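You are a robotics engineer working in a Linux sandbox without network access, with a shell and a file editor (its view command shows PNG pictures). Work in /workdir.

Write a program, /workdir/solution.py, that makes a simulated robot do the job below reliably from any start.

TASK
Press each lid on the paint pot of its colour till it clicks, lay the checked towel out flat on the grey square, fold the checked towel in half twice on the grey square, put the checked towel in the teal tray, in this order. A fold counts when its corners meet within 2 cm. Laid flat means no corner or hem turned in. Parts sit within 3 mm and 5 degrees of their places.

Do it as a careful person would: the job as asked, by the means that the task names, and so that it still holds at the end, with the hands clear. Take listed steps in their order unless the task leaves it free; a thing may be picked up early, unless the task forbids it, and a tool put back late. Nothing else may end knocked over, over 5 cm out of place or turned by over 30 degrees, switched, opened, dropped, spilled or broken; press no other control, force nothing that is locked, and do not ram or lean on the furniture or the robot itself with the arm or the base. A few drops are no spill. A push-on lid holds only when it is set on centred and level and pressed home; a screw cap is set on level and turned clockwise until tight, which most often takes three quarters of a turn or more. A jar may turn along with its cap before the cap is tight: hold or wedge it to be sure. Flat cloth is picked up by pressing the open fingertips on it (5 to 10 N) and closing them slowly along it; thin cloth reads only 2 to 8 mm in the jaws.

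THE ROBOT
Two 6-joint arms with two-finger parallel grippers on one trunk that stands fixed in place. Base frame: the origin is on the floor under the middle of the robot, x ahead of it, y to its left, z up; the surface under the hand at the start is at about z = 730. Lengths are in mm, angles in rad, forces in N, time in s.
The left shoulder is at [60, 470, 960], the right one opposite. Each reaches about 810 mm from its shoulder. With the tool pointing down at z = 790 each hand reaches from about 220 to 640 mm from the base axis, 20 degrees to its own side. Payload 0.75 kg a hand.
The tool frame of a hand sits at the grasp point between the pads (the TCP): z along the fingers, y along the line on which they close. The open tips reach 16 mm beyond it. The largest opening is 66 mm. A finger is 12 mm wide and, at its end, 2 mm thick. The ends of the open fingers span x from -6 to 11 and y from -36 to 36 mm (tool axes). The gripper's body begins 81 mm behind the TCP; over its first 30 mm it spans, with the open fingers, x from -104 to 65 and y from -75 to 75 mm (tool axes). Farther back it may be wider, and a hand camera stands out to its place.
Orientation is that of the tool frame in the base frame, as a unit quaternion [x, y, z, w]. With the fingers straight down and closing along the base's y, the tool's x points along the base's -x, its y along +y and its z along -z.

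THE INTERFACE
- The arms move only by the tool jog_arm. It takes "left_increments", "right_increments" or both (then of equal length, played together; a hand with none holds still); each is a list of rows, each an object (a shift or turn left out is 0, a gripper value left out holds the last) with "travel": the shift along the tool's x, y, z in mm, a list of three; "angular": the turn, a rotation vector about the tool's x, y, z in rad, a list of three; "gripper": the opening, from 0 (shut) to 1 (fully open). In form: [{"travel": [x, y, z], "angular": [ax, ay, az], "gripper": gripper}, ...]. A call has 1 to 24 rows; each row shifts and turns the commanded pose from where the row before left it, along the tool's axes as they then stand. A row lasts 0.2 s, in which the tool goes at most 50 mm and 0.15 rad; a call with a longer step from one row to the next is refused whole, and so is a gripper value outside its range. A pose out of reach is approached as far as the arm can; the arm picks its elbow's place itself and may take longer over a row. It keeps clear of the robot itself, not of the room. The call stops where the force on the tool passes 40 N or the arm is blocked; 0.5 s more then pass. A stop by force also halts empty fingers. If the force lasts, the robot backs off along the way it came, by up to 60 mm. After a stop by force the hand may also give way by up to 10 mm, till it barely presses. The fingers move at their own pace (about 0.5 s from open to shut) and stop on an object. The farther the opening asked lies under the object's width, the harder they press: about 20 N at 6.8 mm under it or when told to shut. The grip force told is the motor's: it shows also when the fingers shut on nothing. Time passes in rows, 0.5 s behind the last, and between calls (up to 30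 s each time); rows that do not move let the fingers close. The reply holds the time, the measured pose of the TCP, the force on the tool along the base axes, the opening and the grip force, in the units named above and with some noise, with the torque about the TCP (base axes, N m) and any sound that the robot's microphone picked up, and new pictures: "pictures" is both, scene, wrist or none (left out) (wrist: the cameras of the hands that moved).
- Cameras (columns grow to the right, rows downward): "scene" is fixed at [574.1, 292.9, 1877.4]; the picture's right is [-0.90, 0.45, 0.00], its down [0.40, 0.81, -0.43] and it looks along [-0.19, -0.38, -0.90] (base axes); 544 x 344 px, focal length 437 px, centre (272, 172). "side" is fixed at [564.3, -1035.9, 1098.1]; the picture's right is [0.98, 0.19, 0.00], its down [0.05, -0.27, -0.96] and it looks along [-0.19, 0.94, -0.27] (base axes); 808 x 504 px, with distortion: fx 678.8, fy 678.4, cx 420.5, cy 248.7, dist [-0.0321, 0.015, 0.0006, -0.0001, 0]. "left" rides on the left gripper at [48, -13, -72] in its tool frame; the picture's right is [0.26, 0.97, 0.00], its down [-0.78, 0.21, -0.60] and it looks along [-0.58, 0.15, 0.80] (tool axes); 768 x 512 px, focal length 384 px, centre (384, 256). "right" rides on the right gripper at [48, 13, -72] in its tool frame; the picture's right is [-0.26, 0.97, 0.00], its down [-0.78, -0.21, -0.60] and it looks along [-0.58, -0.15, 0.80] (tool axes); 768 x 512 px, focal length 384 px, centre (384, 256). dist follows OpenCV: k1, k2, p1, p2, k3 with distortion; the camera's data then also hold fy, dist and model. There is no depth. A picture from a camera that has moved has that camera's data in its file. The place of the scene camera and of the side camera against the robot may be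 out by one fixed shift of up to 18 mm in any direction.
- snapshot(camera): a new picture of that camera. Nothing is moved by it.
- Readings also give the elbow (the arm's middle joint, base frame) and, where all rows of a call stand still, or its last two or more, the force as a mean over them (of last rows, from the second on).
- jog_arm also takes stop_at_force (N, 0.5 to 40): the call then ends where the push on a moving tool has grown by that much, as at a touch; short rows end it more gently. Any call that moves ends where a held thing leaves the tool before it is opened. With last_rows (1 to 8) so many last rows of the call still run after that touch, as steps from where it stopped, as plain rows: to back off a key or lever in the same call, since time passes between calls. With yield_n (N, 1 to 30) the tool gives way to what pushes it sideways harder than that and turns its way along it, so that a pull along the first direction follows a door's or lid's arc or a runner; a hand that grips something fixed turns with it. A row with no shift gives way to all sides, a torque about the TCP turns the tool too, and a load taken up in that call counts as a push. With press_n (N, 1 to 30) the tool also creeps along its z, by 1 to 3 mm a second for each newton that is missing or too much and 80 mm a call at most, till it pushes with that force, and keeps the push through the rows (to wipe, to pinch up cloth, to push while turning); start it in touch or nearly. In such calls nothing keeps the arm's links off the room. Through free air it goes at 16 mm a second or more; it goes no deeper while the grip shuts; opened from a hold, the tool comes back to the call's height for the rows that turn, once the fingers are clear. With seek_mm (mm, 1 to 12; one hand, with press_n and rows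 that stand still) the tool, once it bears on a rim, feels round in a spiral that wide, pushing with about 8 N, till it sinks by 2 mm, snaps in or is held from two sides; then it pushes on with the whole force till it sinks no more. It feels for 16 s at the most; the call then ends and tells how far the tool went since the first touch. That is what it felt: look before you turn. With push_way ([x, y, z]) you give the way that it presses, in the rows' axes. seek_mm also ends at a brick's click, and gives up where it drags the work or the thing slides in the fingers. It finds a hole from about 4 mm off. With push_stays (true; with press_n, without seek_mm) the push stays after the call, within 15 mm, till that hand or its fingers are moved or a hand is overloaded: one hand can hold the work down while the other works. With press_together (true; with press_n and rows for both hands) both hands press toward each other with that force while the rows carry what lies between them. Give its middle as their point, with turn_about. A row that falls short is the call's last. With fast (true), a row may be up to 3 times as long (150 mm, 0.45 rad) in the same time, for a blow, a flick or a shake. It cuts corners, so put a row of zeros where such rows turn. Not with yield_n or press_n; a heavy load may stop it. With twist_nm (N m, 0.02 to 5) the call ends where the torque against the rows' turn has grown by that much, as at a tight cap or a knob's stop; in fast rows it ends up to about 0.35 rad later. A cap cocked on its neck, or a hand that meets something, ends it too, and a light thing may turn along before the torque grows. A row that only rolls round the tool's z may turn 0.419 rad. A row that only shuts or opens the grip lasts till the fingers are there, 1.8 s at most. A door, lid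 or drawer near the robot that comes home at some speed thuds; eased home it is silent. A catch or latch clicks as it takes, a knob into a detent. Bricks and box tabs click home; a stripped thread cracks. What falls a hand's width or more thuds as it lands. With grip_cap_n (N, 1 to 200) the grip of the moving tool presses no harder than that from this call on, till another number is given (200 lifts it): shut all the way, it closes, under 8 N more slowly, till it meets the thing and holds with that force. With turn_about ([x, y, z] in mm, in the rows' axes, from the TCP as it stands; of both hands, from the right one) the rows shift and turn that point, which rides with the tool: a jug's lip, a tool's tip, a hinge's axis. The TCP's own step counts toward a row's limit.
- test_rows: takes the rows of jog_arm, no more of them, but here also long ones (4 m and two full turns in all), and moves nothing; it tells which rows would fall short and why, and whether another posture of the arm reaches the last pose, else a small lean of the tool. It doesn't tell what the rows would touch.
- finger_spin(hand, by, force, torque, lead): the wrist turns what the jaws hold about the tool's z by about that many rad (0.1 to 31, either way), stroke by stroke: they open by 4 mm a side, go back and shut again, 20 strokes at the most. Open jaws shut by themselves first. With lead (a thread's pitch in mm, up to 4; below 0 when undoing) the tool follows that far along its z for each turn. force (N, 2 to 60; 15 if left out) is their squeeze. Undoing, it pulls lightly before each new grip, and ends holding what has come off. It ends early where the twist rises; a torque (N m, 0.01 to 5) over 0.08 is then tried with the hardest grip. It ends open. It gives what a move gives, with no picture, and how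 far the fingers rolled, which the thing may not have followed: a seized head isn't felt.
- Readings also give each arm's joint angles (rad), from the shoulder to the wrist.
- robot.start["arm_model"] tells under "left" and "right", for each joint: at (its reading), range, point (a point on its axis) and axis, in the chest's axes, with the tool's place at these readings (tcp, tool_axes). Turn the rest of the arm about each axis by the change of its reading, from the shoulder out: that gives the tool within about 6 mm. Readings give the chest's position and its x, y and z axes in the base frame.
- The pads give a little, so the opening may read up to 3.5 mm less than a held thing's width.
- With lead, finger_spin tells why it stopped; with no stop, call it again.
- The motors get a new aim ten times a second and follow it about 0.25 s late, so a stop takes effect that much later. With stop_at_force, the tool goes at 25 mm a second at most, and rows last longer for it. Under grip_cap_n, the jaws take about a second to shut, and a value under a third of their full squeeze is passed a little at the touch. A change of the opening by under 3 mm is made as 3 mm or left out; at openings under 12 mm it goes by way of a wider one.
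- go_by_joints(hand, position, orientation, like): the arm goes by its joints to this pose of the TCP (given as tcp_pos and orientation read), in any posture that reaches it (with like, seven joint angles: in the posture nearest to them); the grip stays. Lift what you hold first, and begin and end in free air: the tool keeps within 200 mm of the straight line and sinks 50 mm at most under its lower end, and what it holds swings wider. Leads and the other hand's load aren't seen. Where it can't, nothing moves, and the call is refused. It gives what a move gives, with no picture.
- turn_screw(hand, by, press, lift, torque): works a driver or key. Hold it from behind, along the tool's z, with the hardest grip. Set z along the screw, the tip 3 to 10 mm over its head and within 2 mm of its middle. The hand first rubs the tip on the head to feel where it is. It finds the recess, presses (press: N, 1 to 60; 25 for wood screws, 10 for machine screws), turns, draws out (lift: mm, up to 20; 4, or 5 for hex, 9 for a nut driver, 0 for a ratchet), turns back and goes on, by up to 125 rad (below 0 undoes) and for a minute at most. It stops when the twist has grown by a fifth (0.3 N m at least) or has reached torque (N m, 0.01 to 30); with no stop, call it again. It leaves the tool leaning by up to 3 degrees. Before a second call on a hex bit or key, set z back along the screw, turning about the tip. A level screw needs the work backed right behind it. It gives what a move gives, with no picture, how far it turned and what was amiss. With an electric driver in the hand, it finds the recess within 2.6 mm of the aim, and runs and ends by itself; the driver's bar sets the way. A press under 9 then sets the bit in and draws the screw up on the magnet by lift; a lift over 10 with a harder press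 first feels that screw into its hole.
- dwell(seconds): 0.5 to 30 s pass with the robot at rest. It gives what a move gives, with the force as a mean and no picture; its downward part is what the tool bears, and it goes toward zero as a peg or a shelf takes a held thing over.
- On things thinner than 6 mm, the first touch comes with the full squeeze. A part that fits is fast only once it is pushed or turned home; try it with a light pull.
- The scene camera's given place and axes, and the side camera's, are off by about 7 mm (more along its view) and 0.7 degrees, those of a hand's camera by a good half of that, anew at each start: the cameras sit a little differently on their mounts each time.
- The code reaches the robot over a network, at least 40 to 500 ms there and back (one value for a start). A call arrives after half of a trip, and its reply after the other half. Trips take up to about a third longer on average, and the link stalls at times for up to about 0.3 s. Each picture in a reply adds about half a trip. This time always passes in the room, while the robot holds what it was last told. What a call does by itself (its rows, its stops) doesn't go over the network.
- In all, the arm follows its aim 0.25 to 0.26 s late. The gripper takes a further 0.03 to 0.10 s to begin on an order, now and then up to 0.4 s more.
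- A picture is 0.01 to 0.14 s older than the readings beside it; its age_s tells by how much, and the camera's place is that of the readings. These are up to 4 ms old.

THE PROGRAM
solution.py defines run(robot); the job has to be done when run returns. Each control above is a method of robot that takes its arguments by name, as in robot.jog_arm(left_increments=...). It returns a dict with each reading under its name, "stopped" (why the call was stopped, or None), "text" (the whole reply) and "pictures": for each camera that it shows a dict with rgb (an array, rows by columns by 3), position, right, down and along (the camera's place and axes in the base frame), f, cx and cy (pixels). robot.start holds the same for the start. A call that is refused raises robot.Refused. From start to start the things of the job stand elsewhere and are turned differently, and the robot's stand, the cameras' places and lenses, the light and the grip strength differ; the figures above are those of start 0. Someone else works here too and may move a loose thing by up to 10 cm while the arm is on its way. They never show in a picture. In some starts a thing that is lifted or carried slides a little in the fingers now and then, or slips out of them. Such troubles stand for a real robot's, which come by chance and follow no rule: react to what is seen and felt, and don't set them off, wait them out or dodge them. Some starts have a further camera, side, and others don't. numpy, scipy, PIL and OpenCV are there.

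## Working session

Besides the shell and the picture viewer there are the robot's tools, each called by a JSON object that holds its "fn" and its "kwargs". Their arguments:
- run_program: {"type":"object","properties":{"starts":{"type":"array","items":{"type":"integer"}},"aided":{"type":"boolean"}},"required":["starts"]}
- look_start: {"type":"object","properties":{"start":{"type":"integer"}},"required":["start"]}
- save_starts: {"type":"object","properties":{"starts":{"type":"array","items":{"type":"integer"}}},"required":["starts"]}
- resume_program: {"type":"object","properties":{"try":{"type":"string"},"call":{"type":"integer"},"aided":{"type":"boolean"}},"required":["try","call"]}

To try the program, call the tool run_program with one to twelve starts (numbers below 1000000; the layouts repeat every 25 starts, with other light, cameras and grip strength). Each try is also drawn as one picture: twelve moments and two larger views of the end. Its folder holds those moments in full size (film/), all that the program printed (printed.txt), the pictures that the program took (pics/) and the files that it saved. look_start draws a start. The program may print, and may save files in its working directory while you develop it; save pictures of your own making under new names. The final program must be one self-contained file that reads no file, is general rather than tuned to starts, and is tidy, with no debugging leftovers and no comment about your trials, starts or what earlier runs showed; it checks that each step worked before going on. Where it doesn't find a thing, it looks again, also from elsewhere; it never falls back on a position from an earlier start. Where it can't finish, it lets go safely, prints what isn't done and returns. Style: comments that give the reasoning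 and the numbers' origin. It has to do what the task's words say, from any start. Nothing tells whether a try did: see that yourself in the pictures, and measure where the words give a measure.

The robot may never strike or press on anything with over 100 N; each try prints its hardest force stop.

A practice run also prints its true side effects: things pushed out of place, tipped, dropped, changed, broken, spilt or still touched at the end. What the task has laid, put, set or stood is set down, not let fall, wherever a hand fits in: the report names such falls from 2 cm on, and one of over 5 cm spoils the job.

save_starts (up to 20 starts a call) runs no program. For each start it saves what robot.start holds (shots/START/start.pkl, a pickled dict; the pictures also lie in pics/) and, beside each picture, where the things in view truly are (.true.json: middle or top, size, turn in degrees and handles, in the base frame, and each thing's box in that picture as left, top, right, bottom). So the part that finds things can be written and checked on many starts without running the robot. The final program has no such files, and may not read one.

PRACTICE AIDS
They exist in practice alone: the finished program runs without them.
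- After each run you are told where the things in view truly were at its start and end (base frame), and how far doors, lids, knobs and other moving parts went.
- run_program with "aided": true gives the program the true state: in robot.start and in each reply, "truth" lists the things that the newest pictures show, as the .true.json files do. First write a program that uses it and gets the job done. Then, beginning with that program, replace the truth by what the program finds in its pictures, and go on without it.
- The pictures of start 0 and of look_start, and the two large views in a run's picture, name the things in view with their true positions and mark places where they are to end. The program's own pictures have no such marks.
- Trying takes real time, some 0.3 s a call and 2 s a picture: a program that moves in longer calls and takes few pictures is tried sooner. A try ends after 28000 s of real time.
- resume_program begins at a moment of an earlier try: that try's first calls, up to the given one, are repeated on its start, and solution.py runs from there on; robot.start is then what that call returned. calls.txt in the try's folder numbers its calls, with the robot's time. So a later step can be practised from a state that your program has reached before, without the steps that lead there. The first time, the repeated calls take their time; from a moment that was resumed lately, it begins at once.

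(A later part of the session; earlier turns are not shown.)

View /workdir/tmp/m.png

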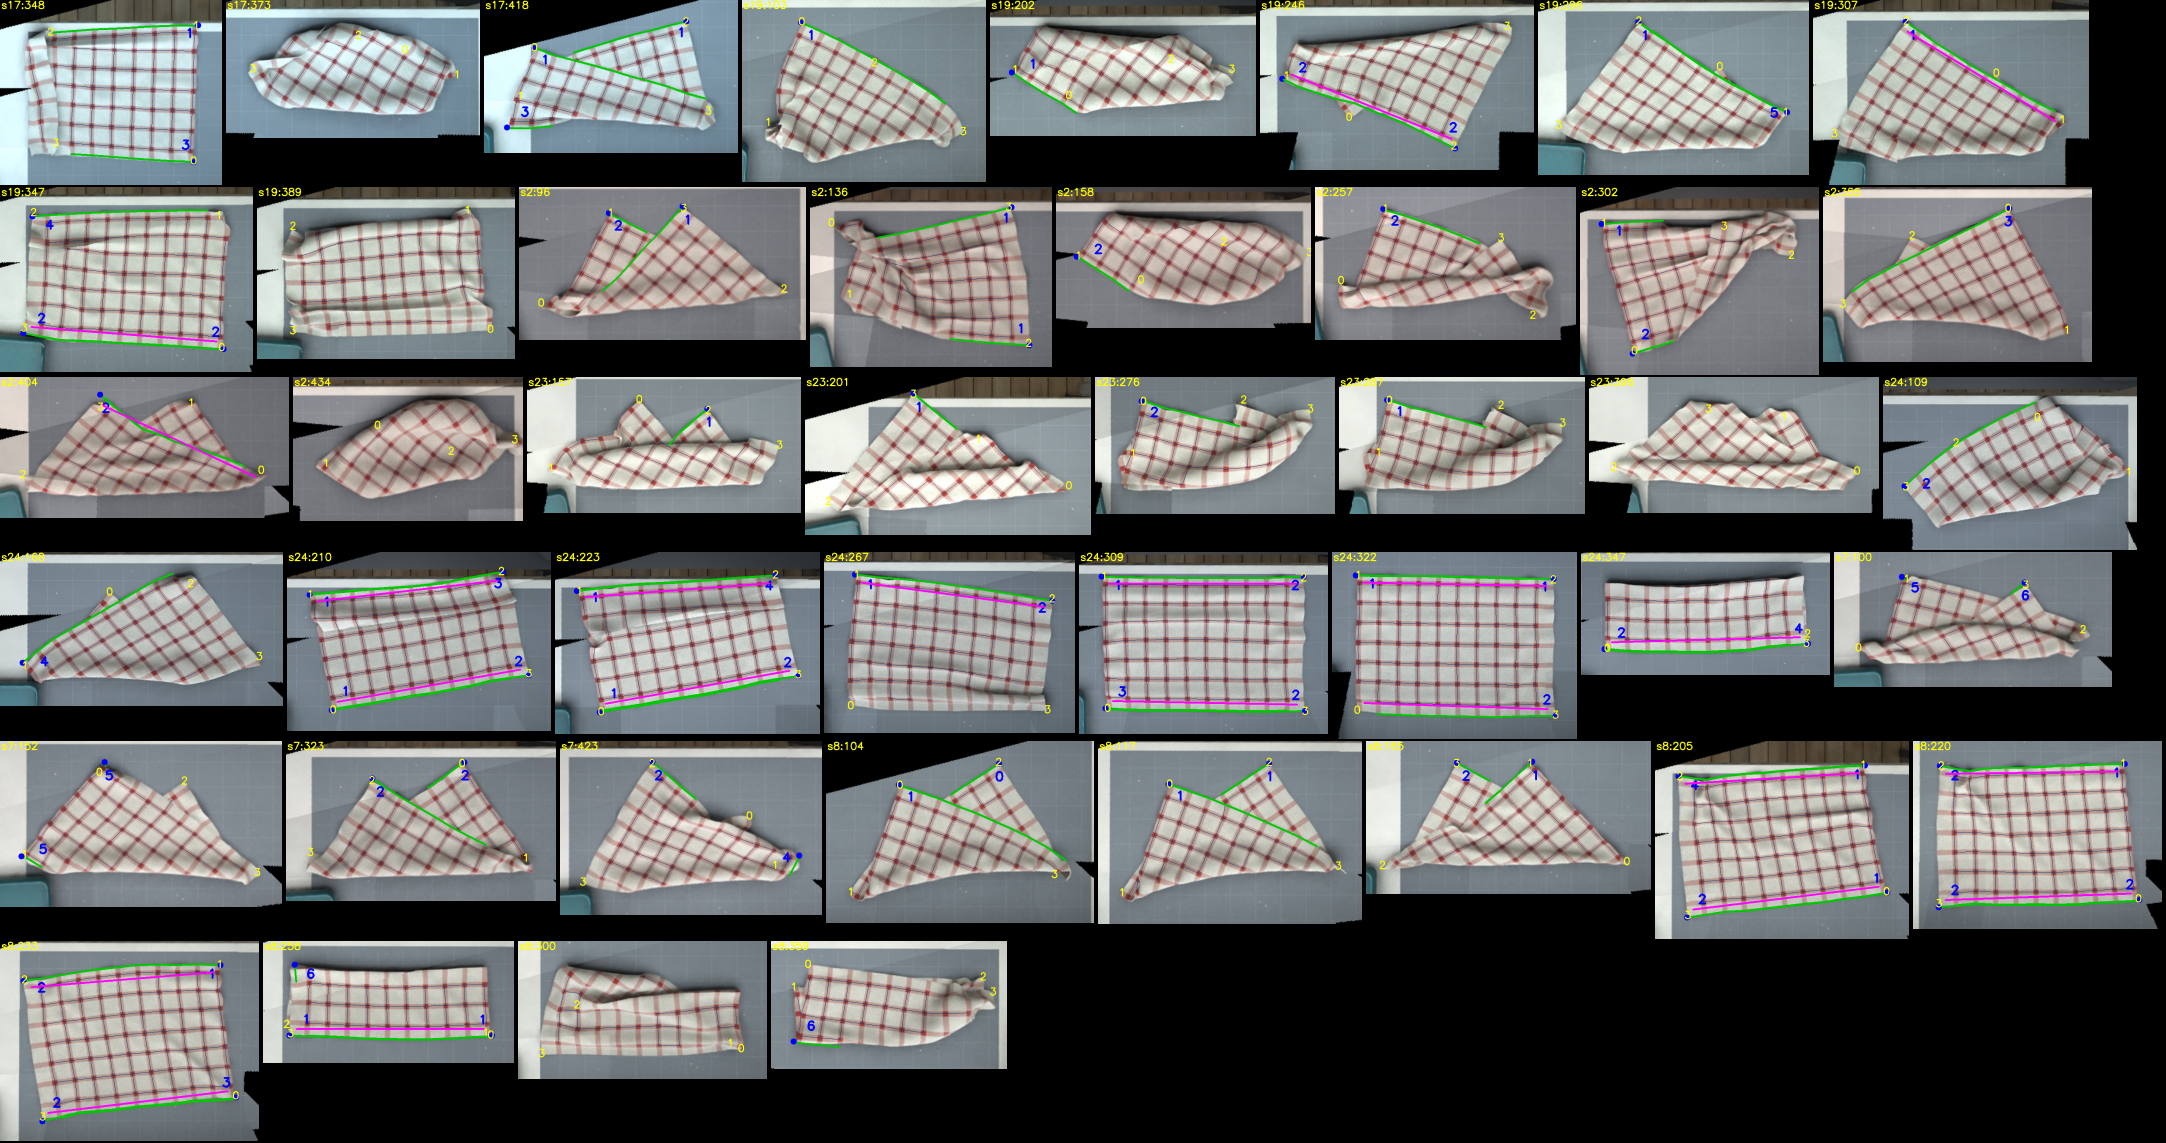

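```bash
cd /workdir && ls && wc -l src/*.py dev/*.py && cat mk.py && cat src/a_head.py src/b_arm.py
```

```text
dev
ed.py
geo.py
hemsheet.py
last.sh
lg.sh
lib.py
mk.py
mont.py
outl.py
pics
runs
shots
solution.py
src
src_old1
src_old2
src_old3
start0
summ.sh
tmp
truth.py
   159 src/a_head.py
   351 src/b_arm.py
   169 src/c_square.py
   100 src/d_lidsee.py
   210 src/e_lids.py
   143 src/f_clothsee.py
   110 src/f_clothsee2.py
    33 src/f_tray.py
   245 src/g_towel.py
   334 src/h_job.py
    26 src/i_main.py
     5 dev/both.py
    55 dev/devlog.py
    22 dev/e1.py
     2 dev/e10.py
     8 dev/e11.py
    34 dev/e12.py
    25 dev/e13.py
    29 dev/e14.py
    34 dev/e15.py
    11 dev/e16.py
    32 dev/e17.py
    16 dev/e18.py
    35 dev/e19.py
    19 dev/e2.py
    38 dev/e20.py
    29 dev/e21.py
    39 dev/e22.py
    10 dev/e23.py
    21 dev/e24.py
     7 dev/e25.py
     7 dev/e26.py
    16 dev/e27.py
    14 dev/e28.py
    10 dev/e29.py
    32 dev/e3.py
    17 dev/e30.py
    26 dev/e31.py
    16 dev/e32.py
    10 dev/e33.py
    17 dev/e34.py
    11 dev/e35.py
    23 dev/e36.py
    15 dev/e37.py
    13 dev/e38.py
     6 dev/e39.py
    20 dev/e4.py
    20 dev/e40.py
    22 dev/e41.py
    16 dev/e42.py
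    14 dev/e5.py
    10 dev/e6.py
    52 dev/e7.py
    13 dev/e8.py
    51 dev/e9.py
    60 dev/grid0.py
    67 dev/lib0.py
    89 dev/lib1.py
    15 dev/show.py
   104 dev/tools.py
    31 dev/tw.py
    16 dev/tw2.py
  3184 total
import sys,glob,pickle,re
args=sys.argv[1:]; extra=''
if '--from' in args:
    i=args.index('--from'); run=args[i+1]; del args[i:i+2]
    s=int(run.split('start')[1])%25
    d=pickle.load(open(f'/workdir/shots/{s}/start.pkl','rb'))
    st=[l for l in open(f'/workdir/runs/{run}/log.txt') if l.startswith('STATE')][0].split(' ',2)[2]
    extra=f"\nMODEL={d['arm_model']!r}\nSTATE={st}\ndef resumed(robot):\n    robot.start['arm_model']=MODEL; robot.start['chest position']=[0,0,960]\n    rig=Rig(robot); load_state(rig,STATE); save_state(rig); return rig\n"
parts=[open(p).read() for p in sorted(glob.glob('/workdir/src/*.py'))]
parts+= [open('/workdir/dev/devlog.py').read(),extra]+[open(p).read() for p in args]
s='\n'.join(parts); compile(s,'s','exec'); open('/workdir/solution.py','w').write(s)
"""Lids onto the paint pots; towel laid flat, folded twice and put in the tray.

Lengths are in mm and angles in degrees unless a name says otherwise. A hand's
pose is the point between its fingertips and the tool's axes, both as they
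truly are: each arm is first calibrated on the grid of the grey square.
"""
from collections import namedtuple
from functools import cached_property
from itertools import permutations

import cv2
import numpy as np
from scipy import ndimage
from scipy.optimize import least_squares
from scipy.spatial.transform import Rotation

TABLE = 730.0
UP = np.array([0.0, 0.0, 1.0])
TIP = 16.0  # the fingertips lie this far beyond the TCP
OPEN = 66.0  # the widest opening

# Sizes of the things, measured in the pictures.
SQUARE = np.array([500.0, 560.0])  # the grey square, along x and y
GRID = 50.0  # the pitch of its grid ...
GRID_START = np.array([35.0, 40.0])  # ... and its first lines, from the near right corner


class Unfinished(Exception):
    """A step cannot be completed."""


# ---------------------------------------------------------------- geometry

def vec(*values):
    return np.array(values, float)


def at(xy, z):
    return vec(xy[0], xy[1], z)


def norm(v):
    return float(np.linalg.norm(v))


def unit(v):
    return np.asarray(v, float) / max(norm(v), 1e-9)


def across(v):
    """The plane vector v turned a quarter turn to the left."""
    return vec(-v[1], v[0])


def bearing(v):
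    return float(np.degrees(np.arctan2(v[1], v[0])))


def heading(angle):
    return vec(np.cos(np.radians(angle)), np.sin(np.radians(angle)))


def wrap(value, period=360.0):
    return (value + period / 2) % period - period / 2


def turn(rotvec):
    return Rotation.from_rotvec(rotvec).as_matrix()


def rotvec(matrix):
    return Rotation.from_matrix(matrix).as_rotvec()


def tool(yaw, lean=0.0, towards=None):
    """Tool axes with the hand camera facing yaw and the tips swung out by lean.

    The tips swing towards yaw unless told otherwise, which keeps both at one height.
    """
    axis = -across(heading(yaw if towards is None else towards))
    return (turn(at(axis, 0) * np.radians(lean)) @ turn(UP * np.radians(yaw))
            @ np.diag([-1.0, 1.0, -1.0]))


def tilt_and_yaw(axes):
    """Tool axes split into a turn about a level axis (x and y, rad) and the yaw of the upright hand."""
    axis = np.cross(-UP, axes[:, 2])
    tilt = unit(axis) * np.arctan2(norm(axis), -axes[2, 2])
    return tilt[:2], bearing(-(turn(-tilt) @ axes)[:2, 0])


def white_of(pixels):
    """The colour of white under this light: the mean of the brighter, nearly grey pixels."""
    pixels = pixels.reshape(-1, 3)
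    level = pixels.mean(1)
    greyish = (np.ptp(pixels, axis=1) < 0.22 * level) & (pixels.max(1) < 252)
    if greyish.sum() < 50:
        return np.full(3, 200.0)
    pixels, level = pixels[greyish], level[greyish]
    return pixels[level >= np.percentile(level, 70)].mean(0)


class View:
    """A picture with its camera's pose."""

    def __init__(self, picture):
        self.rgb = np.asarray(picture["rgb"])
        self.f = float(picture["f"])
        self.centre = vec(picture["cx"], picture["cy"]) - 0.5  # pixel middles are whole numbers here
        self.position = np.array(picture["position"], float)
        self.axes = np.column_stack([picture["right"], picture["down"], picture["along"]]).astype(float)
        self.free = np.ones(self.rgb.shape[:2], bool)  # pixels that the robot does not hide
        self.white = white_of(self.rgb[::4, ::4].astype(np.float32))
        self.classes = None  # what it shows of the towel, once worked out

    def project(self, points):
        local = (np.asarray(points, float) - self.position) @ self.axes
        return local[..., :2] / np.maximum(local[..., 2:], 1e-3) * self.f + self.centre

    def hide(self, hulls):
        """Mark what lies behind the convex hulls of these sets of points as not seen."""
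        hidden = np.zeros(self.free.shape, np.uint8)
        for hull in hulls:
            local = (hull - self.position) @ self.axes
            edges = np.concatenate([local + (other - local) * t for other in local for t in np.linspace(0, 1, 9)])
            edges = edges[edges[:, 2] > 4]  # the part in front of the lens
            if len(edges):
                outline = edges[:, :2] / edges[:, 2:] * self.f + self.centre
                cv2.fillConvexPoly(hidden, cv2.convexHull(outline.astype(np.int32)), 1)
        self.free &= hidden == 0

    def rays(self, pixels):
        plane = (np.asarray(pixels, float) - self.centre) / self.f
        return np.concatenate([plane, np.ones_like(plane[..., :1])], -1) @ self.axes.T

    def on_plane(self, pixels, z):
        rays = self.rays(pixels)
        return self.position[:2] + rays[..., :2] * (z - self.position[2]) / np.minimum(rays[..., 2:], -1e-3)

    def pixels(self):
        rows, cols = np.indices(self.rgb.shape[:2])
        return np.dstack([cols, rows])

    @staticmethod
    def cells(low, high, cell, z):
        """Points of the plane z between two corners, indexed [x, y]."""
        x, y = np.meshgrid(np.arange(low[0], high[0], cell), np.arange(low[1], high[1], cell), indexing="ij")
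        return np.dstack([x, y, np.full_like(x, z)])

    def sample(self, image, points):
        """An image of this view's size at the pixels of points; 0 outside."""
        uv = np.clip(self.project(points), -9, 9999).astype(np.float32)
        return cv2.remap(np.asarray(image, np.float32), uv if uv.ndim == 3 else uv[None], None, cv2.INTER_LINEAR)

    def from_above(self, low, high, cell=1.0, z=TABLE):
        """The plane z between two corners, and which of its cells are seen."""
        points = self.cells(low, high, cell, z)
        return self.sample(self.rgb, points), self.sample(self.free, points) > 0.99

# ---------------------------------------------------------------- the arms

JOINTS = [0, 1, 3, 4, 5, 6]  # the third of the seven readings belongs to no joint
# How far off the calibration's unknowns are likely to be: six joint zeros, the
# hand camera's turn and shift on its mount, and the shift of the whole arm.
SPREAD = np.r_[np.radians([1.5, 0.5, 0.6, 3, 2.5, 3]), np.radians([0.4] * 3), [4.0] * 3, 15, 15, 1.5]
# How far each joint trails its command, measured by stepping it to and fro.
FRICTION = np.radians([0.1, 0.3, 0.38, 0.15, 0.18, 0.1])
# From shoulder to wrist the links are 606 mm long. Short of 580 the elbow keeps
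# enough bend to be steered, and short of 550 enough for fine work.
STRETCH, EASY_STRETCH = 580.0, 550.0
ROLL = 160.0  # the hand turns half a turn either way from the arm's bearing; this leaves a margin


class Arm:
    """One arm's kinematics, and the errors that lie between its readings and the truth."""

    def __init__(self, name, start):
        model = start["arm_model"][name]
        chest = np.array(start["chest position"], float)
        self.name = name
        self.axis = np.array([unit(model["axis"][j]) for j in JOINTS])
        self.point = np.array([model["point"][j] for j in JOINTS]) + chest
        self.zero = np.array([model["at"][j] for j in JOINTS])
        self.range = np.array([model["range"][j] for j in JOINTS])
        self.tcp = np.array(model["tcp"]) + chest
        self.axes = Rotation.from_matrix(model["tool_axes"]).as_matrix()
        self.shoulder = self.point[1]
        self.error = np.zeros(len(SPREAD))
        self.sightings = []
        self.lead = np.zeros(6)  # by how much each joint's command is ahead of the joint
        self.update(start)

    def update(self, reply):
        self.read_tcp = np.array(reply[self.name + "_tcp_pos"], float)
        self.read_axes = Rotation.from_quat(reply[self.name + "_orientation"]).as_matrix()
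        self.joints = np.array(reply[self.name + "_joint angles"], float)[JOINTS]
        self.elbow = np.array(reply[self.name + "_elbow"], float)
        self.width = reply[self.name + "_gripper_width"]
        self.squeeze = reply[self.name + "_grip_force"]
        self.force = np.array(reply[self.name + "_ft_force"], float)

    def forward(self, joints):
        """The TCP, the tool's axes and the Jacobian at these joint angles."""
        spin, shift, axes, points = np.eye(3), np.zeros(3), [], []
        steps = turn(self.axis * (joints - self.zero)[:, None])
        for axis, point, step in zip(self.axis, self.point, steps):
            axes.append(spin @ axis)
            points.append(spin @ point + shift)
            shift = shift + spin @ (point - step @ point)
            spin = spin @ step
        tcp = spin @ self.tcp + shift
        return tcp, spin @ self.axes, np.vstack([np.cross(axes, tcp - np.array(points)).T, np.transpose(axes)])

    def inverse(self, tcp, axes):
        """Joint angles for a pose, elbow up, or None where it is out of reach."""
        way = tcp - 200 * axes[:, 2] - self.shoulder  # the wrist lies 200 mm behind the TCP
        waist = np.arctan2(way[1], way[0])
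        roll = np.radians(wrap(bearing(axes[:2, 1]) - 90 - np.degrees(waist)))
        joints = vec(waist * self.axis[0, 2], 0.4, 1.7, 0, 1.0, roll * -self.axis[0, 2])
        weight = np.repeat([1.0, 200.0], 3)
        for _ in range(40):
            here, here_axes, jacobian = self.forward(joints)
            miss = np.r_[tcp - here, rotvec(axes @ here_axes.T)] * weight
            if norm(miss) < 0.02:
                inside = np.all((joints > self.range[:, 0]) & (joints < self.range[:, 1]))
                return joints if inside else None
            jacobian = jacobian * weight[:, None]
            step = np.linalg.solve(jacobian.T @ jacobian + 4 * np.eye(6), jacobian.T @ miss)
            joints = joints + step * min(1.0, 0.4 / np.abs(step).max())
        return None

    def correction(self, joints, error=None):
        """The turn and shift that take a read pose to the true one at these joint angles."""
        error = self.error if error is None else error
        tcp, axes, _ = self.forward(joints)
        true_tcp, true_axes, _ = self.forward(joints + error[:6])
        spin = true_axes @ axes.T
        return spin, true_tcp + error[12:] - spin @ tcp

    def pose(self):
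        spin, shift = self.correction(self.joints)
        axes = spin @ self.read_axes
        return spin @ self.read_tcp + shift + TIP * axes[:, 2], axes

    @property
    def tip(self):
        return self.pose()[0]

    def as_read(self, tip, axes):
        """What TCP and axes will read when the hand truly has this pose."""
        tcp = tip - TIP * axes[:, 2]
        joints = self.inverse(tcp - self.error[12:], axes)
        spin, shift = self.correction(self.joints if joints is None else joints - self.error[:6])
        return spin.T @ (tcp - shift), spin.T @ axes

    def with_lead(self, poses):
        """The commands for a run of read poses: each joint is led by its friction, the way it is to go."""
        commands, last = [], None
        for tcp, axes in poses:
            joints = self.inverse(tcp, axes)
            if joints is not None:
                # The shoulder's friction grows with its load, and so with the reach.
                friction = FRICTION + np.eye(6)[1] * np.radians(0.0017) * norm((tcp - self.shoulder)[:2])
                if last is not None:
                    # A very small turn takes up only part of the lead, so that it cannot overshoot by much.
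                    self.lead = np.clip(self.lead + 4 * (joints - last), -friction, friction)
                last = joints
            twist = self.forward(self.joints if last is None else last)[2] @ self.lead
            commands.append((tcp + twist[:3], turn(twist[3:]) @ axes))
        return commands

    def stretch(self, tip, axes):
        return norm(tip - (200 + TIP) * axes[:, 2] - self.shoulder)

    def lean_for(self, tip, stretch=STRETCH):
        """The least lean with which the arm reaches tip."""
        needed = [self.stretch(tip, tool(self.bearing(tip), lean)) for lean in range(71)]
        return next((lean for lean, s in enumerate(needed) if s < stretch), int(np.argmin(needed)))

    def eased(self, tcp, axes, stretch):
        """The pose leaned about the fingertips until it needs no more than this stretch: a straight elbow locks."""
        tip = tcp + TIP * axes[:, 2]
        outward = turn(at(-across(heading(self.bearing(tip))), 0) * np.radians(0.25))
        while stretch < self.stretch(tip, axes) > self.stretch(tip, outward @ axes):
            axes = outward @ axes
        return tip - TIP * axes[:, 2], axes

    def distance(self, points):
        return np.linalg.norm(points[..., :2] - self.shoulder[:2], axis=-1)

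    def bearing(self, point):
        return bearing(np.asarray(point)[:2] - self.shoulder[:2])

    def reaching(self, tip, yaw=None):
        """A pose at tip, as upright as the reach allows and as near to yaw as the wrist's stops do."""
        towards = self.bearing(tip)
        roll = 0.0 if yaw is None else np.clip(wrap(yaw - towards), -ROLL, ROLL)
        return tip, tool(towards + roll, self.lean_for(tip), towards)

    def ends(self, start, end):
        """Two poses as position, tilt and yaw (rad), the yaw going the long way if the wrist's stop is in the short."""
        (tilt, yaw), (end_tilt, end_yaw) = tilt_and_yaw(start[1]), tilt_and_yaw(end[1])
        change, swing = wrap(end_yaw - yaw), self.bearing(end[0]) - self.bearing(start[0])
        if abs(change - swing) > 15:
            change = wrap(end_yaw - self.bearing(end[0])) - wrap(yaw - self.bearing(start[0])) + swing
        return np.r_[start[0], tilt, np.radians(yaw)], np.r_[end[0], end_tilt, np.radians(yaw + change)]

    def camera(self, reading, error=None):
        """The hand camera's true position and axes, from the readings that came with a picture."""
        error = self.error if error is None else error
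        joints, hand_axes, position, axes = reading
        spin, shift = self.correction(joints, error)
        return (spin @ (position + hand_axes @ error[9:12]) + shift,
                spin @ turn(hand_axes @ error[6:9]) @ axes)

    def hulls(self):
        """Sets of points whose convex hulls cover the fingers, the hand and the forearm."""
        tip, axes = self.pose()
        fingers = [[(x, side * (self.width / 2 + y), z - TIP) for z, xs, ys in FINGER for x in xs for y in ys]
                   for side in (-1, 1)]
        ball = 55 * np.vstack([np.eye(3), -np.eye(3)])
        forearm = np.vstack([tip - (200 + TIP) * axes[:, 2] + ball, self.elbow + ball])
        return [tip + np.array(points) @ axes.T for points in fingers + [HULL]] + [forearm]

    def view(self, picture, other):
        """A hand camera's picture with its true pose, and its fingers and the other arm masked out."""
        view = View(picture)
        view.reading = (self.joints, self.read_axes, view.position, view.axes)
        view.position, view.axes = self.camera(view.reading)
        view.tip, view.hand_axes = self.pose()
        view.hide(self.hulls()[:2] + other.hulls())
        return view

    def calibrate(self, reading=None, position=None, axes=None):
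        """Refit the errors, with one more sighting of where the camera truly was."""
        if reading is not None:
            self.sightings.append((reading, position, axes))

        def misses(scaled):
            out = [scaled]
            for reading, position, axes in self.sightings:
                model_position, model_axes = self.camera(reading, scaled * SPREAD)
                # The grid gives the camera to about 0.5 mm and 0.1 degrees.
                out += [(model_position - position) / 0.5, np.degrees(rotvec(model_axes @ axes.T)) / 0.1]
            return np.concatenate(out)

        self.error = least_squares(misses, self.error / SPREAD, loss="soft_l1", f_scale=3.0).x * SPREAD


# The fingers widen from the tips to their roots: tool z, then the spans in x and y.
FINGER = [(17.5, (-7.5, 9), (-1.5, 4)), (-45, (-34, 36), (-1.5, 24)), (-80, (-34, 36), (-1.5, 40))]

# The hand's outermost points in tool axes, from the fingertips: the box on its
# bracket, the finger rail, the camera and the wrist.
HULL = np.array([(x, side * y, z) for side in (-1, 1) for xs, y, zs in (
    ((-110, -65), 25, (-100, -151)), ((-22, 22), 75, (-97, -127)), ((65,), 30, (-78, -104)),
    ((-35, 35), 35, (-160, -230))) for x in xs for z in zs])
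# The room: the wall and its sill in x from the square's corner; the robot's own bench.
WALL, SILL, SILL_Z = 515.0, 462.0, 900.0
BENCH_X, BENCH_Z = 178.0, 832.0
OVER_ALL = 850.0  # fingertips at this height clear everything on the counter


class Rig:
    """Both arms, moved by their true poses."""

    def __init__(self, robot):
        self.robot = robot
        self.left, self.right = Arm("left", robot.start), Arm("right", robot.start)
        self.corner = None  # the grey square's near right corner
        self.scene_corner = None  # the same, as the scene camera has it
        self.snaps = 0  # how many have been heard

    def jog(self, rows, **options):
        """Play rows, given for each arm, in calls of at most 24."""
        count = max(len(r) for r in rows.values())
        for first in range(0, count, 24):
            reply = self.robot.jog_arm(
                **{arm.name + "_increments": r[first:first + 24] for arm, r in rows.items()}, **options)
            self.left.update(reply)
            self.right.update(reply)
            self.snaps += any(line.startswith("heard") and ("snap" in line or "click" in line)
                              for line in reply["text"].splitlines())
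            trace(self, rows, reply, options)
            if reply["stopped"]:
                for arm in rows:  # a stop sets the command to where the hand is
                    arm.lead = np.zeros(6)
                break
        return reply

    def move(self, paths, step=45.0, width=None, rest=0, **options):
        """Take each arm through its poses, starting from where it is read to be.

        The arms pass their n-th poses together; step is the most that a row of 0.2 s goes.
        """
        paths = {arm: path if isinstance(path, list) else [path] for arm, path in paths.items()}
        legs = [dict(zip(paths, goals)) for goals in zip(*paths.values())]
        poses = {arm: [(arm.read_tcp, arm.read_axes)] for arm in paths}
        for leg in legs:
            self.extend(poses, {arm: arm.as_read(*goal) for arm, goal in leg.items()}, step, 0.13, STRETCH + 12)
        if len(legs) > 1 and any(arm.inverse(*pose) is None for arm in poses for pose in poses[arm]):
            # Rows are relative, so one that falls short would shift all later legs: start each afresh.
            for leg in legs:
                reply = self.move(leg, step, width, rest * (leg is legs[-1]), **options)
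                if reply["stopped"]:
                    break
            return reply
        led = {arm: arm.with_lead(poses[arm]) for arm in paths}
        commands = {arm: led[arm][:1] for arm in paths}
        for goals in list(zip(*led.values()))[1:]:
            self.extend(commands, dict(zip(led, goals)), 49.9, 0.145, np.inf)  # the limits of a row
        rows = {arm: [{"travel": (axes.T @ (next_tcp - tcp)).tolist(), "angular": rotvec(axes.T @ next_axes).tolist()}
                      for (tcp, axes), (next_tcp, next_axes) in zip(path, path[1:])] + [{} for _ in range(rest)]
                for arm, path in commands.items()}
        if width is not None:
            for arm_rows in rows.values():
                arm_rows[0]["gripper"] = width / OPEN
        return self.jog(rows, **options)

    @staticmethod
    def extend(paths, goals, step, radians, stretch):
        """Continue each arm's list of poses to its goal, all in the same number of even steps."""
        ends = {arm: arm.ends(path[-1], goals[arm]) for arm, path in paths.items()}
        count = int(max(np.ceil(max(norm((end - start)[:3]) / step, norm((end - start)[3:]) / radians, 0.5))
                        for start, end in ends.values()))
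        while True:
            more = {arm: [arm.eased(x[:3], turn(at(x[3:5], 0)) @ tool(np.degrees(x[5])), stretch)
                          for x in np.linspace(start, end, count + 1)] for arm, (start, end) in ends.items()}
            if count > 200 or all(norm(rotvec(a[1].T @ b[1])) <= radians
                                  for path in more.values() for a, b in zip(path, path[1:])):
                break
            count += 1
        for arm, path in more.items():
            paths[arm] += path[1:]

    def settle(self, poses, within=2.0, degrees=1.0, tries=5, **options):
        """Joint friction leaves a hand some mm short: ask for the rest until it is there."""
        for attempt in range(tries + 1):
            off = {}
            for arm, (tip, axes) in poses.items():
                here, here_axes = arm.pose()
                if norm(tip - here) > within or np.degrees(norm(rotvec(axes @ here_axes.T))) > degrees:
                    off[arm] = (tip, axes)
            if not off or attempt == tries:
                return not off
            self.move(off, step=20.0, **options)

    def room(self, arm, tip, axes):
        """By how many mm a pose is clear of the furniture and of the arm's own limits."""
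        tcp = tip - TIP * axes[:, 2]
        joints = arm.inverse(tcp, axes)
        if joints is None:
            return -100.0
        x, _, z = (tip + HULL @ axes.T).T
        ahead = self.corner[0] + np.where(z > SILL_Z - 20, SILL, WALL) - x
        behind = np.maximum(x - BENCH_X, z - BENCH_Z) + 8  # the robot keeps off its bench by itself
        stops = np.minimum(joints - arm.range[:, 0], arm.range[:, 1] - joints)
        return min(ahead.min(), behind.min(), z.min() - 755,  # the tray's rim
                   600 - arm.stretch(tip, axes),
                   2 * np.degrees(stops.min()), np.degrees(abs(joints[4])))  # a straight wrist cannot be steered

    def best_axes(self, arm, tip, options):
        """Of (cost, axes) options the cheapest that has room at tip and on the last 45 mm before it."""
        best, least = None, np.inf
        for cost, axes in sorted(options, key=lambda option: option[0]):
            if cost < least:
                room = min(self.room(arm, tip - back * axes[:, 2], axes) for back in (0, 45))
                cost += 6 * max(0.0, 14 - room) + 30 * max(0.0, 5 - room)
                cost += max(0.0, arm.stretch(tip, axes) - EASY_STRETCH)
                if cost < least:
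                    best, least = axes, cost
        return best

    def level(self, arm, tip, yaw):
        """The most upright pose at tip with both fingertips at one height."""
        return tip, self.best_axes(arm, tip, [(abs(lean), tool(yaw, lean)) for lean in range(-45, 46, 3)])

    def press(self, arm, rows, force, **options):
        """Play rows while pushing straight down."""
        return self.jog({arm: rows}, press_n=force, push_way=(arm.pose()[1].T @ -UP).tolist(), **options)

    def travel(self, arm, tip, axes, height=OVER_ALL, **options):
        """Go to a pose over the top of things, turning the hand only well away from sill and bench."""
        def stage(point):
            return vec(np.clip(point[0], 270, self.corner[0] + 300), point[1], max(point[2], height))

        here, here_axes = arm.pose()
        path = [(here - np.clip(height - here[2], 0, 45) * here_axes[:, 2], here_axes), (stage(here), here_axes),
                (stage(tip), axes), (tip, axes)]
        path = [pose for pose, before in zip(path, [(here, here_axes)] + path)
                if norm(pose[0] - before[0]) > 1 or pose[1] is not before[1]]
        return self.move({arm: path}, **options)

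    def grip(self, arms, *widths, **options):
        return self.jog({arm: [{"gripper": w / OPEN} for w in widths] for arm in arms}, **options)

    def look(self, arm):
        """A picture from a hand at rest."""
        reply = self.jog({arm: [{}]}, pictures="wrist")
        return arm.view(reply["pictures"][arm.name], self.right if arm is self.left else self.left)

    def overview(self):
        """A picture from the scene camera, shifted to agree with the arms and with these masked out."""
        view = View(self.robot.snapshot(camera="scene")["pictures"]["scene"])
        if self.scene_corner is not None:
            view.position += at(self.corner - self.scene_corner, 0)
            view.hide(self.left.hulls() + self.right.hulls())
        return view
```

```bash
cd /workdir && cat src/g_towel.py
```

```text
# ---------------------------------------------------------------- handling cloth

SIGHT = unit(vec(-0.26, 0, 1.04))  # the middle of the part of the picture that the fingers leave free
JAWS = 50.0  # the opening that a pinch begins with; from under 40 the stiff cloth raises no pleat
# How far inside a corner it is pinched at the first, second and third try. Nearer to it, the tip stays bent.
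DEPTHS = (43, 50, 58)
# How far from its shoulder a hand can work on the counter, and how far it can carry things 130 mm or more above it.
REACH, HIGH_REACH = 665.0, 738.0
SQUEEZE = 16.0  # with a set force the jaws close on against the friction of the counter; without, they stall


class Hands:
    """Looking at cloth, pinching it, carrying it and letting it go."""

    def __init__(self, rig):
        self.rig, self.left, self.right = rig, rig.left, rig.right
        self.tray = None
        self.twist = {}  # for each hand that holds cloth: its yaw less the bearing that the cloth has from it

    def spot(self, x, y, height=0.0):
        return at(self.rig.corner + (x, y), TABLE + height)

    def in_reach(self, x, y, way, reach=REACH):
        """x and y from the square's corner, moved along way until the right hand reaches them."""
        place = vec(x, y)
        while self.right.distance(self.spot(*place)) > reach and norm(place - (x, y)) < 300:
            place += 5 * vec(*way)
        return place

    def park(self, arm):
        tip = self.spot(70, 520, 270) if arm is self.left else self.spot(70, -330, 250)
        if norm(arm.tip - tip) > 30:
            self.rig.travel(arm, *arm.reaching(tip), width=OPEN)

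    def view_of(self, arm, point, distance, yaw):
        """A picture with point in the free part, from as straight above as the arm reaches."""
        poses = []
        for lean in range(0, 51, 5):
            axes = tool(yaw, lean, arm.bearing(point))
            tip = at(point, TABLE) - axes @ (LENS + distance * SIGHT)
            poses.append((min(self.rig.room(arm, tip, axes), 20), -lean, tip, axes))
            if poses[-1][0] == 20:
                break
        self.rig.travel(arm, *max(poses, key=lambda pose: pose[:2])[2:], height=TABLE + 90, width=OPEN)
        return self.rig.look(arm)

    def outline(self, arm, point, yaw=0.0, distance=470, most=4):
        """Look at point, and on from there until all of the towel is seen."""
        views = []
        while point is not None and len(views) < most:
            views.append(self.view_of(arm, point, distance, yaw))
            outline = Outline(views, self.rig.corner, self.tray)
            point = outline.beyond([other.tip for other in self.twist])
        debug(outline, views)
        return outline

    # ---- taking hold

    def touch(self, arm, middle, axes, opening, force, above=0.0):
        """Bring the fingertips down on cloth and press; from 4 mm above a single layer the press finds it."""
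        self.rig.travel(arm, at(middle, TABLE + 45 + above), axes, height=TABLE + 90, width=opening)
        for height, step in ((15, 12), (4, 8)):
            if self.rig.move({arm: (at(middle, TABLE + height + above), axes)}, step=step, stop_at_force=16)["stopped"]:
                break
        self.rig.press(arm, [{}] * 4, force)

    @staticmethod
    def stroke(arm, shift, widths):
        """Rows that shift the hand along the counter in even steps, one for each opening (None keeps the last)."""
        travel = (arm.pose()[1].T @ at(shift / len(widths), 0)).tolist()
        return [{"travel": travel} if width is None else {"travel": travel, "gripper": width / OPEN} for width in widths]

    def pinch(self, arm, middle, axes, way, opening=JAWS):
        """Press both fingertips on the cloth and shut them; tells whether they hold it."""
        self.touch(arm, middle, axes, opening, 8)
        self.rig.press(arm, [{"gripper": 0.0}, {}, {}], 8, grip_cap_n=SQUEEZE)
        return self.caught(arm, axes, way)

    def astride(self, arm, point, way, roll):
        """Axes with the jaws along way, and the finger that lies behind set lower by roll."""
        options = [(abs(lean) + abs(wrap(yaw - arm.bearing(point))) / 10,
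                    turn(at(-across(way), 0) * np.radians(roll)) @ tool(yaw, lean))
                   for yaw in bearing(way) + vec(-90, 90) for lean in range(-48, 49, 4)]
        return self.rig.best_axes(arm, at(point, TABLE), options)

    def pinch_edge(self, arm, edge, inward, depth, roll):
        """Pinch all layers at an edge: one finger pins them depth inside it, the other shoves them up from the counter.

        A plain pinch takes the top layer alone. The roll makes up for the layers under the inner finger.
        """
        opening = depth + 10
        axes = self.astride(arm, edge + depth * inward, inward, roll)
        self.touch(arm, edge + (depth - opening / 2) * inward, axes, opening, 10, 2)
        # The jaws take four rows to shut; meanwhile the hand follows, so that the inner finger stands still.
        self.rig.press(arm, self.stroke(arm, opening / 2 * inward, [0] * 4) + [{}, {}], 10, grip_cap_n=SQUEEZE)
        return self.caught(arm, axes, bearing(inward))

    def caught(self, arm, axes, way):
        """Lift a pinch off the counter, and note how it holds the cloth if it does."""
        self.rig.move({arm: (arm.tip + 16 * UP, axes)}, step=10, width=0)
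        say('PINCH', arm.name, arm.tip[:2] - self.rig.corner, 'twist', int(wrap(tilt_and_yaw(axes)[1] - way)), arm.width, arm.squeeze)
        if self.holds(arm):
            self.twist[arm] = wrap(tilt_and_yaw(axes)[1] - way)
        return arm in self.twist

    @staticmethod
    def holds(*arms):
        """A pleat reads from 1.5 mm for one layer to 14 for four."""
        return all(0.8 < arm.width < 20 for arm in arms)

    def hold_for(self, arm, outline, tip, depth, way):
        """The hand's pose for a pinch about depth inside a tip of the outline, its pleat along way if that can be.

        Both fingers have to find cloth.
        """
        inside = morph(outline.mask, cv2.MORPH_ERODE, 4)
        wish = tip.point + depth * tip.inward
        shifts = np.array([along * tip.inward + aside * across(tip.inward)
                           for along in range(0, 29, 2) for aside in range(-20, 21, 2)])
        options, middles = [], {}
        side = 1 if arm is self.left else -1
        for twist in side * np.arange(-45, 121, 15):  # the wrist can keep these while the cloth is carried
            yaw = way + twist
            feet = np.array([jaw * (JAWS / 2) * across(heading(yaw)) + end * heading(yaw)
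                             for jaw in (-1, 1) for end in (-3, 3)])
            costs = np.linalg.norm(shifts, axis=1) + 50 * ~outline.value(inside, (wish + shifts)[:, None] + feet).all(1)
            for lean in range(-49, 50, 7):
                axes = tool(yaw, lean)
                middles[id(axes)] = wish + shifts[costs.argmin()]
                options.append((costs.min() + 25 * abs(np.sin(np.radians(twist))) + abs(twist) / 20 + abs(lean) / 3, axes))
        axes = self.rig.best_axes(arm, at(wish, TABLE), options)
        return middles[id(axes)], axes

    def take(self, arm, tip, way=None):
        """Look at a tip of the outline from nearby, for it may have been moved, and pinch it; deeper at each try."""
        for depth in DEPTHS:
            yaw = arm.bearing(tip.point) + np.clip(wrap(bearing(tip.inward) - arm.bearing(tip.point)), -120, 120)
            outline = self.outline(arm, tip.point + 20 * tip.inward, yaw, 260, 1)
            near = [other for other in outline.tips() if norm(other.point - tip.point) < 50]
            if not near:
                return False
            tip = min(near, key=lambda other: norm(other.point - tip.point) + other.angle / 5)
            along = bearing(tip.inward) if way is None else way
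            middle, axes = self.hold_for(arm, outline, tip, depth, along)
            say('TIP', tip.point - self.rig.corner, int(bearing(tip.inward)), 'depth', int(norm(middle - tip.point)))
            if self.pinch(arm, middle, axes, along):
                return True
        return False

    def drag(self, outline, shift):
        """Press on the towel just inside its leading edge and draw it along: it slides like a plate, and ridges come out."""
        way = unit(shift)
        ray = outline.points.mean(0) + np.outer(np.arange(0, 300, 3), way)
        feet = ray[:, None] + np.outer((-1, 1), OPEN / 2 * across(way))
        good = outline.value(morph(outline.mask, cv2.MORPH_ERODE, 15), feet).all(1)
        good &= self.tray.outside(np.hstack([feet, feet + shift])).min(1) > 25
        good &= (ray + shift)[:, 0] > BENCH_X + 50
        point = ray[np.flatnonzero(good).max(initial=0)]
        options = [(abs(lean), tool(bearing(way) + half, lean)) for lean in range(-45, 46, 3) for half in (0, 180)]
        self.park(self.right)
        self.touch(self.left, point, self.rig.best_axes(self.left, at(point + shift, TABLE), options), OPEN, 6, 2)
        shift = shift + 5 * way  # the soft arm stays that much behind
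        self.rig.press(self.left, self.stroke(self.left, shift, [None] * int(2 + norm(shift) / 12)) + [{}], 6)
        self.withdraw(self.left)

    # ---- carrying

    def held(self, arm, tip, way):
        """A pose at tip in which the held cloth has the bearing way; level if near the counter."""
        yaw, towards = way + self.twist[arm], arm.bearing(tip)
        if tip[2] < TABLE + 12 and abs(wrap(yaw - towards)) < ROLL:
            return self.rig.level(arm, tip, yaw)
        pose = arm.reaching(tip, yaw)
        if self.rig.room(arm, *pose) > 12:
            return pose
        yaw = tilt_and_yaw(pose[1])[1]
        return tip, self.rig.best_axes(arm, tip, [(abs(lean) + abs(aside) / 7, tool(yaw, lean, towards + aside))
                                                  for lean in range(-20, 66, 5) for aside in range(-40, 41, 20)])

    def carry(self, ways, stations, gap=0.0, step=25):
        """Carry the cloth through stations (x, y, height); the second of two hands keeps gap to the left."""
        for x, y, height in stations:
            poses = {arm: self.held(arm, self.spot(x, y + k * gap, height), way) for k, (arm, way) in enumerate(ways.items())}
            if not self.shift(poses, step):
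                return False
        return True

    def shift(self, poses, step):
        """Move the hands that hold cloth; tells whether they got there and still hold it."""
        for _ in range(4):  # a pleat that settles in the jaws stops the call just as one that leaves them
            stopped = self.rig.move(poses, step=step)["stopped"]
            if not stopped or "left the tool" not in stopped or not self.holds(*poses):
                break
        return not stopped and self.holds(*poses)

    def lift(self, height):
        return self.shift({arm: (at(arm.tip, TABLE + height), arm.pose()[1]) for arm in self.twist}, 25)

    def gap(self):
        return norm(self.left.tip - self.right.tip)

    def stretch(self):
        """Draw the hands apart until the cloth between them is taut, and give the gap at which it just is."""
        arms, pulls = (self.left, self.right), []
        while self.gap() < norm(TOWEL) and self.holds(*arms) and len(pulls) < 30:
            way = unit(self.left.tip - self.right.tip)
            self.rig.move({arm: (arm.tip + side * 6 * way, arm.pose()[1]) for arm, side in zip(arms, (1, -1))}, step=6)
            pulls.append((self.right.force - self.left.force) @ way)
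            if pulls[-1] > min(min(pulls) + 7, 22):  # the least pull read is the joints' friction
                break
        say('TAUT', round(self.gap()), np.array(pulls))
        return self.gap() - 7

    # ---- letting go

    def smooth_down(self, shifts):
        """Open the fingers while they press and shift outward, which draws each pleat flat."""
        for arm, shift in shifts.items():
            self.rig.press(arm, [{}] * 4, 7)
            self.rig.press(arm, self.stroke(arm, shift, [*np.linspace(0, JAWS, 5)[1:], None]) + [{}], 7,
                           push_stays=True, grip_cap_n=200)
        self.withdraw()

    def unhook(self, arm, point, outward, opening, above=0.0):
        """An edge stays bent back after a pinch: one finger pins the cloth at point, the other sweeps the edge flat."""
        self.touch(arm, point, self.astride(arm, point, outward, 6), 0, 8, 5 + above)
        self.rig.press(arm, self.stroke(arm, opening / 2 * outward, np.linspace(0, opening, 5)[1:]) + [{}, {}], 8,
                       grip_cap_n=200)
        self.withdraw(arm)

    def let_go(self, opening=JAWS):
        """Set down whatever is held and open the hands."""
        if not self.twist:
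            return
        for arm in self.twist:
            if self.holds(arm) and arm.tip[2] > TABLE + 50:
                way = tilt_and_yaw(arm.pose()[1])[1] - self.twist[arm]
                self.rig.move({arm: self.held(arm, at(arm.tip, TABLE + 35), way)}, step=25, stop_at_force=20)
        self.rig.grip(self.twist, opening)
        self.withdraw()

    def withdraw(self, *arms):
        self.rig.move({arm: (arm.tip + 70 * UP, arm.pose()[1]) for arm in arms or self.twist}, step=20)
        self.twist = {}
```

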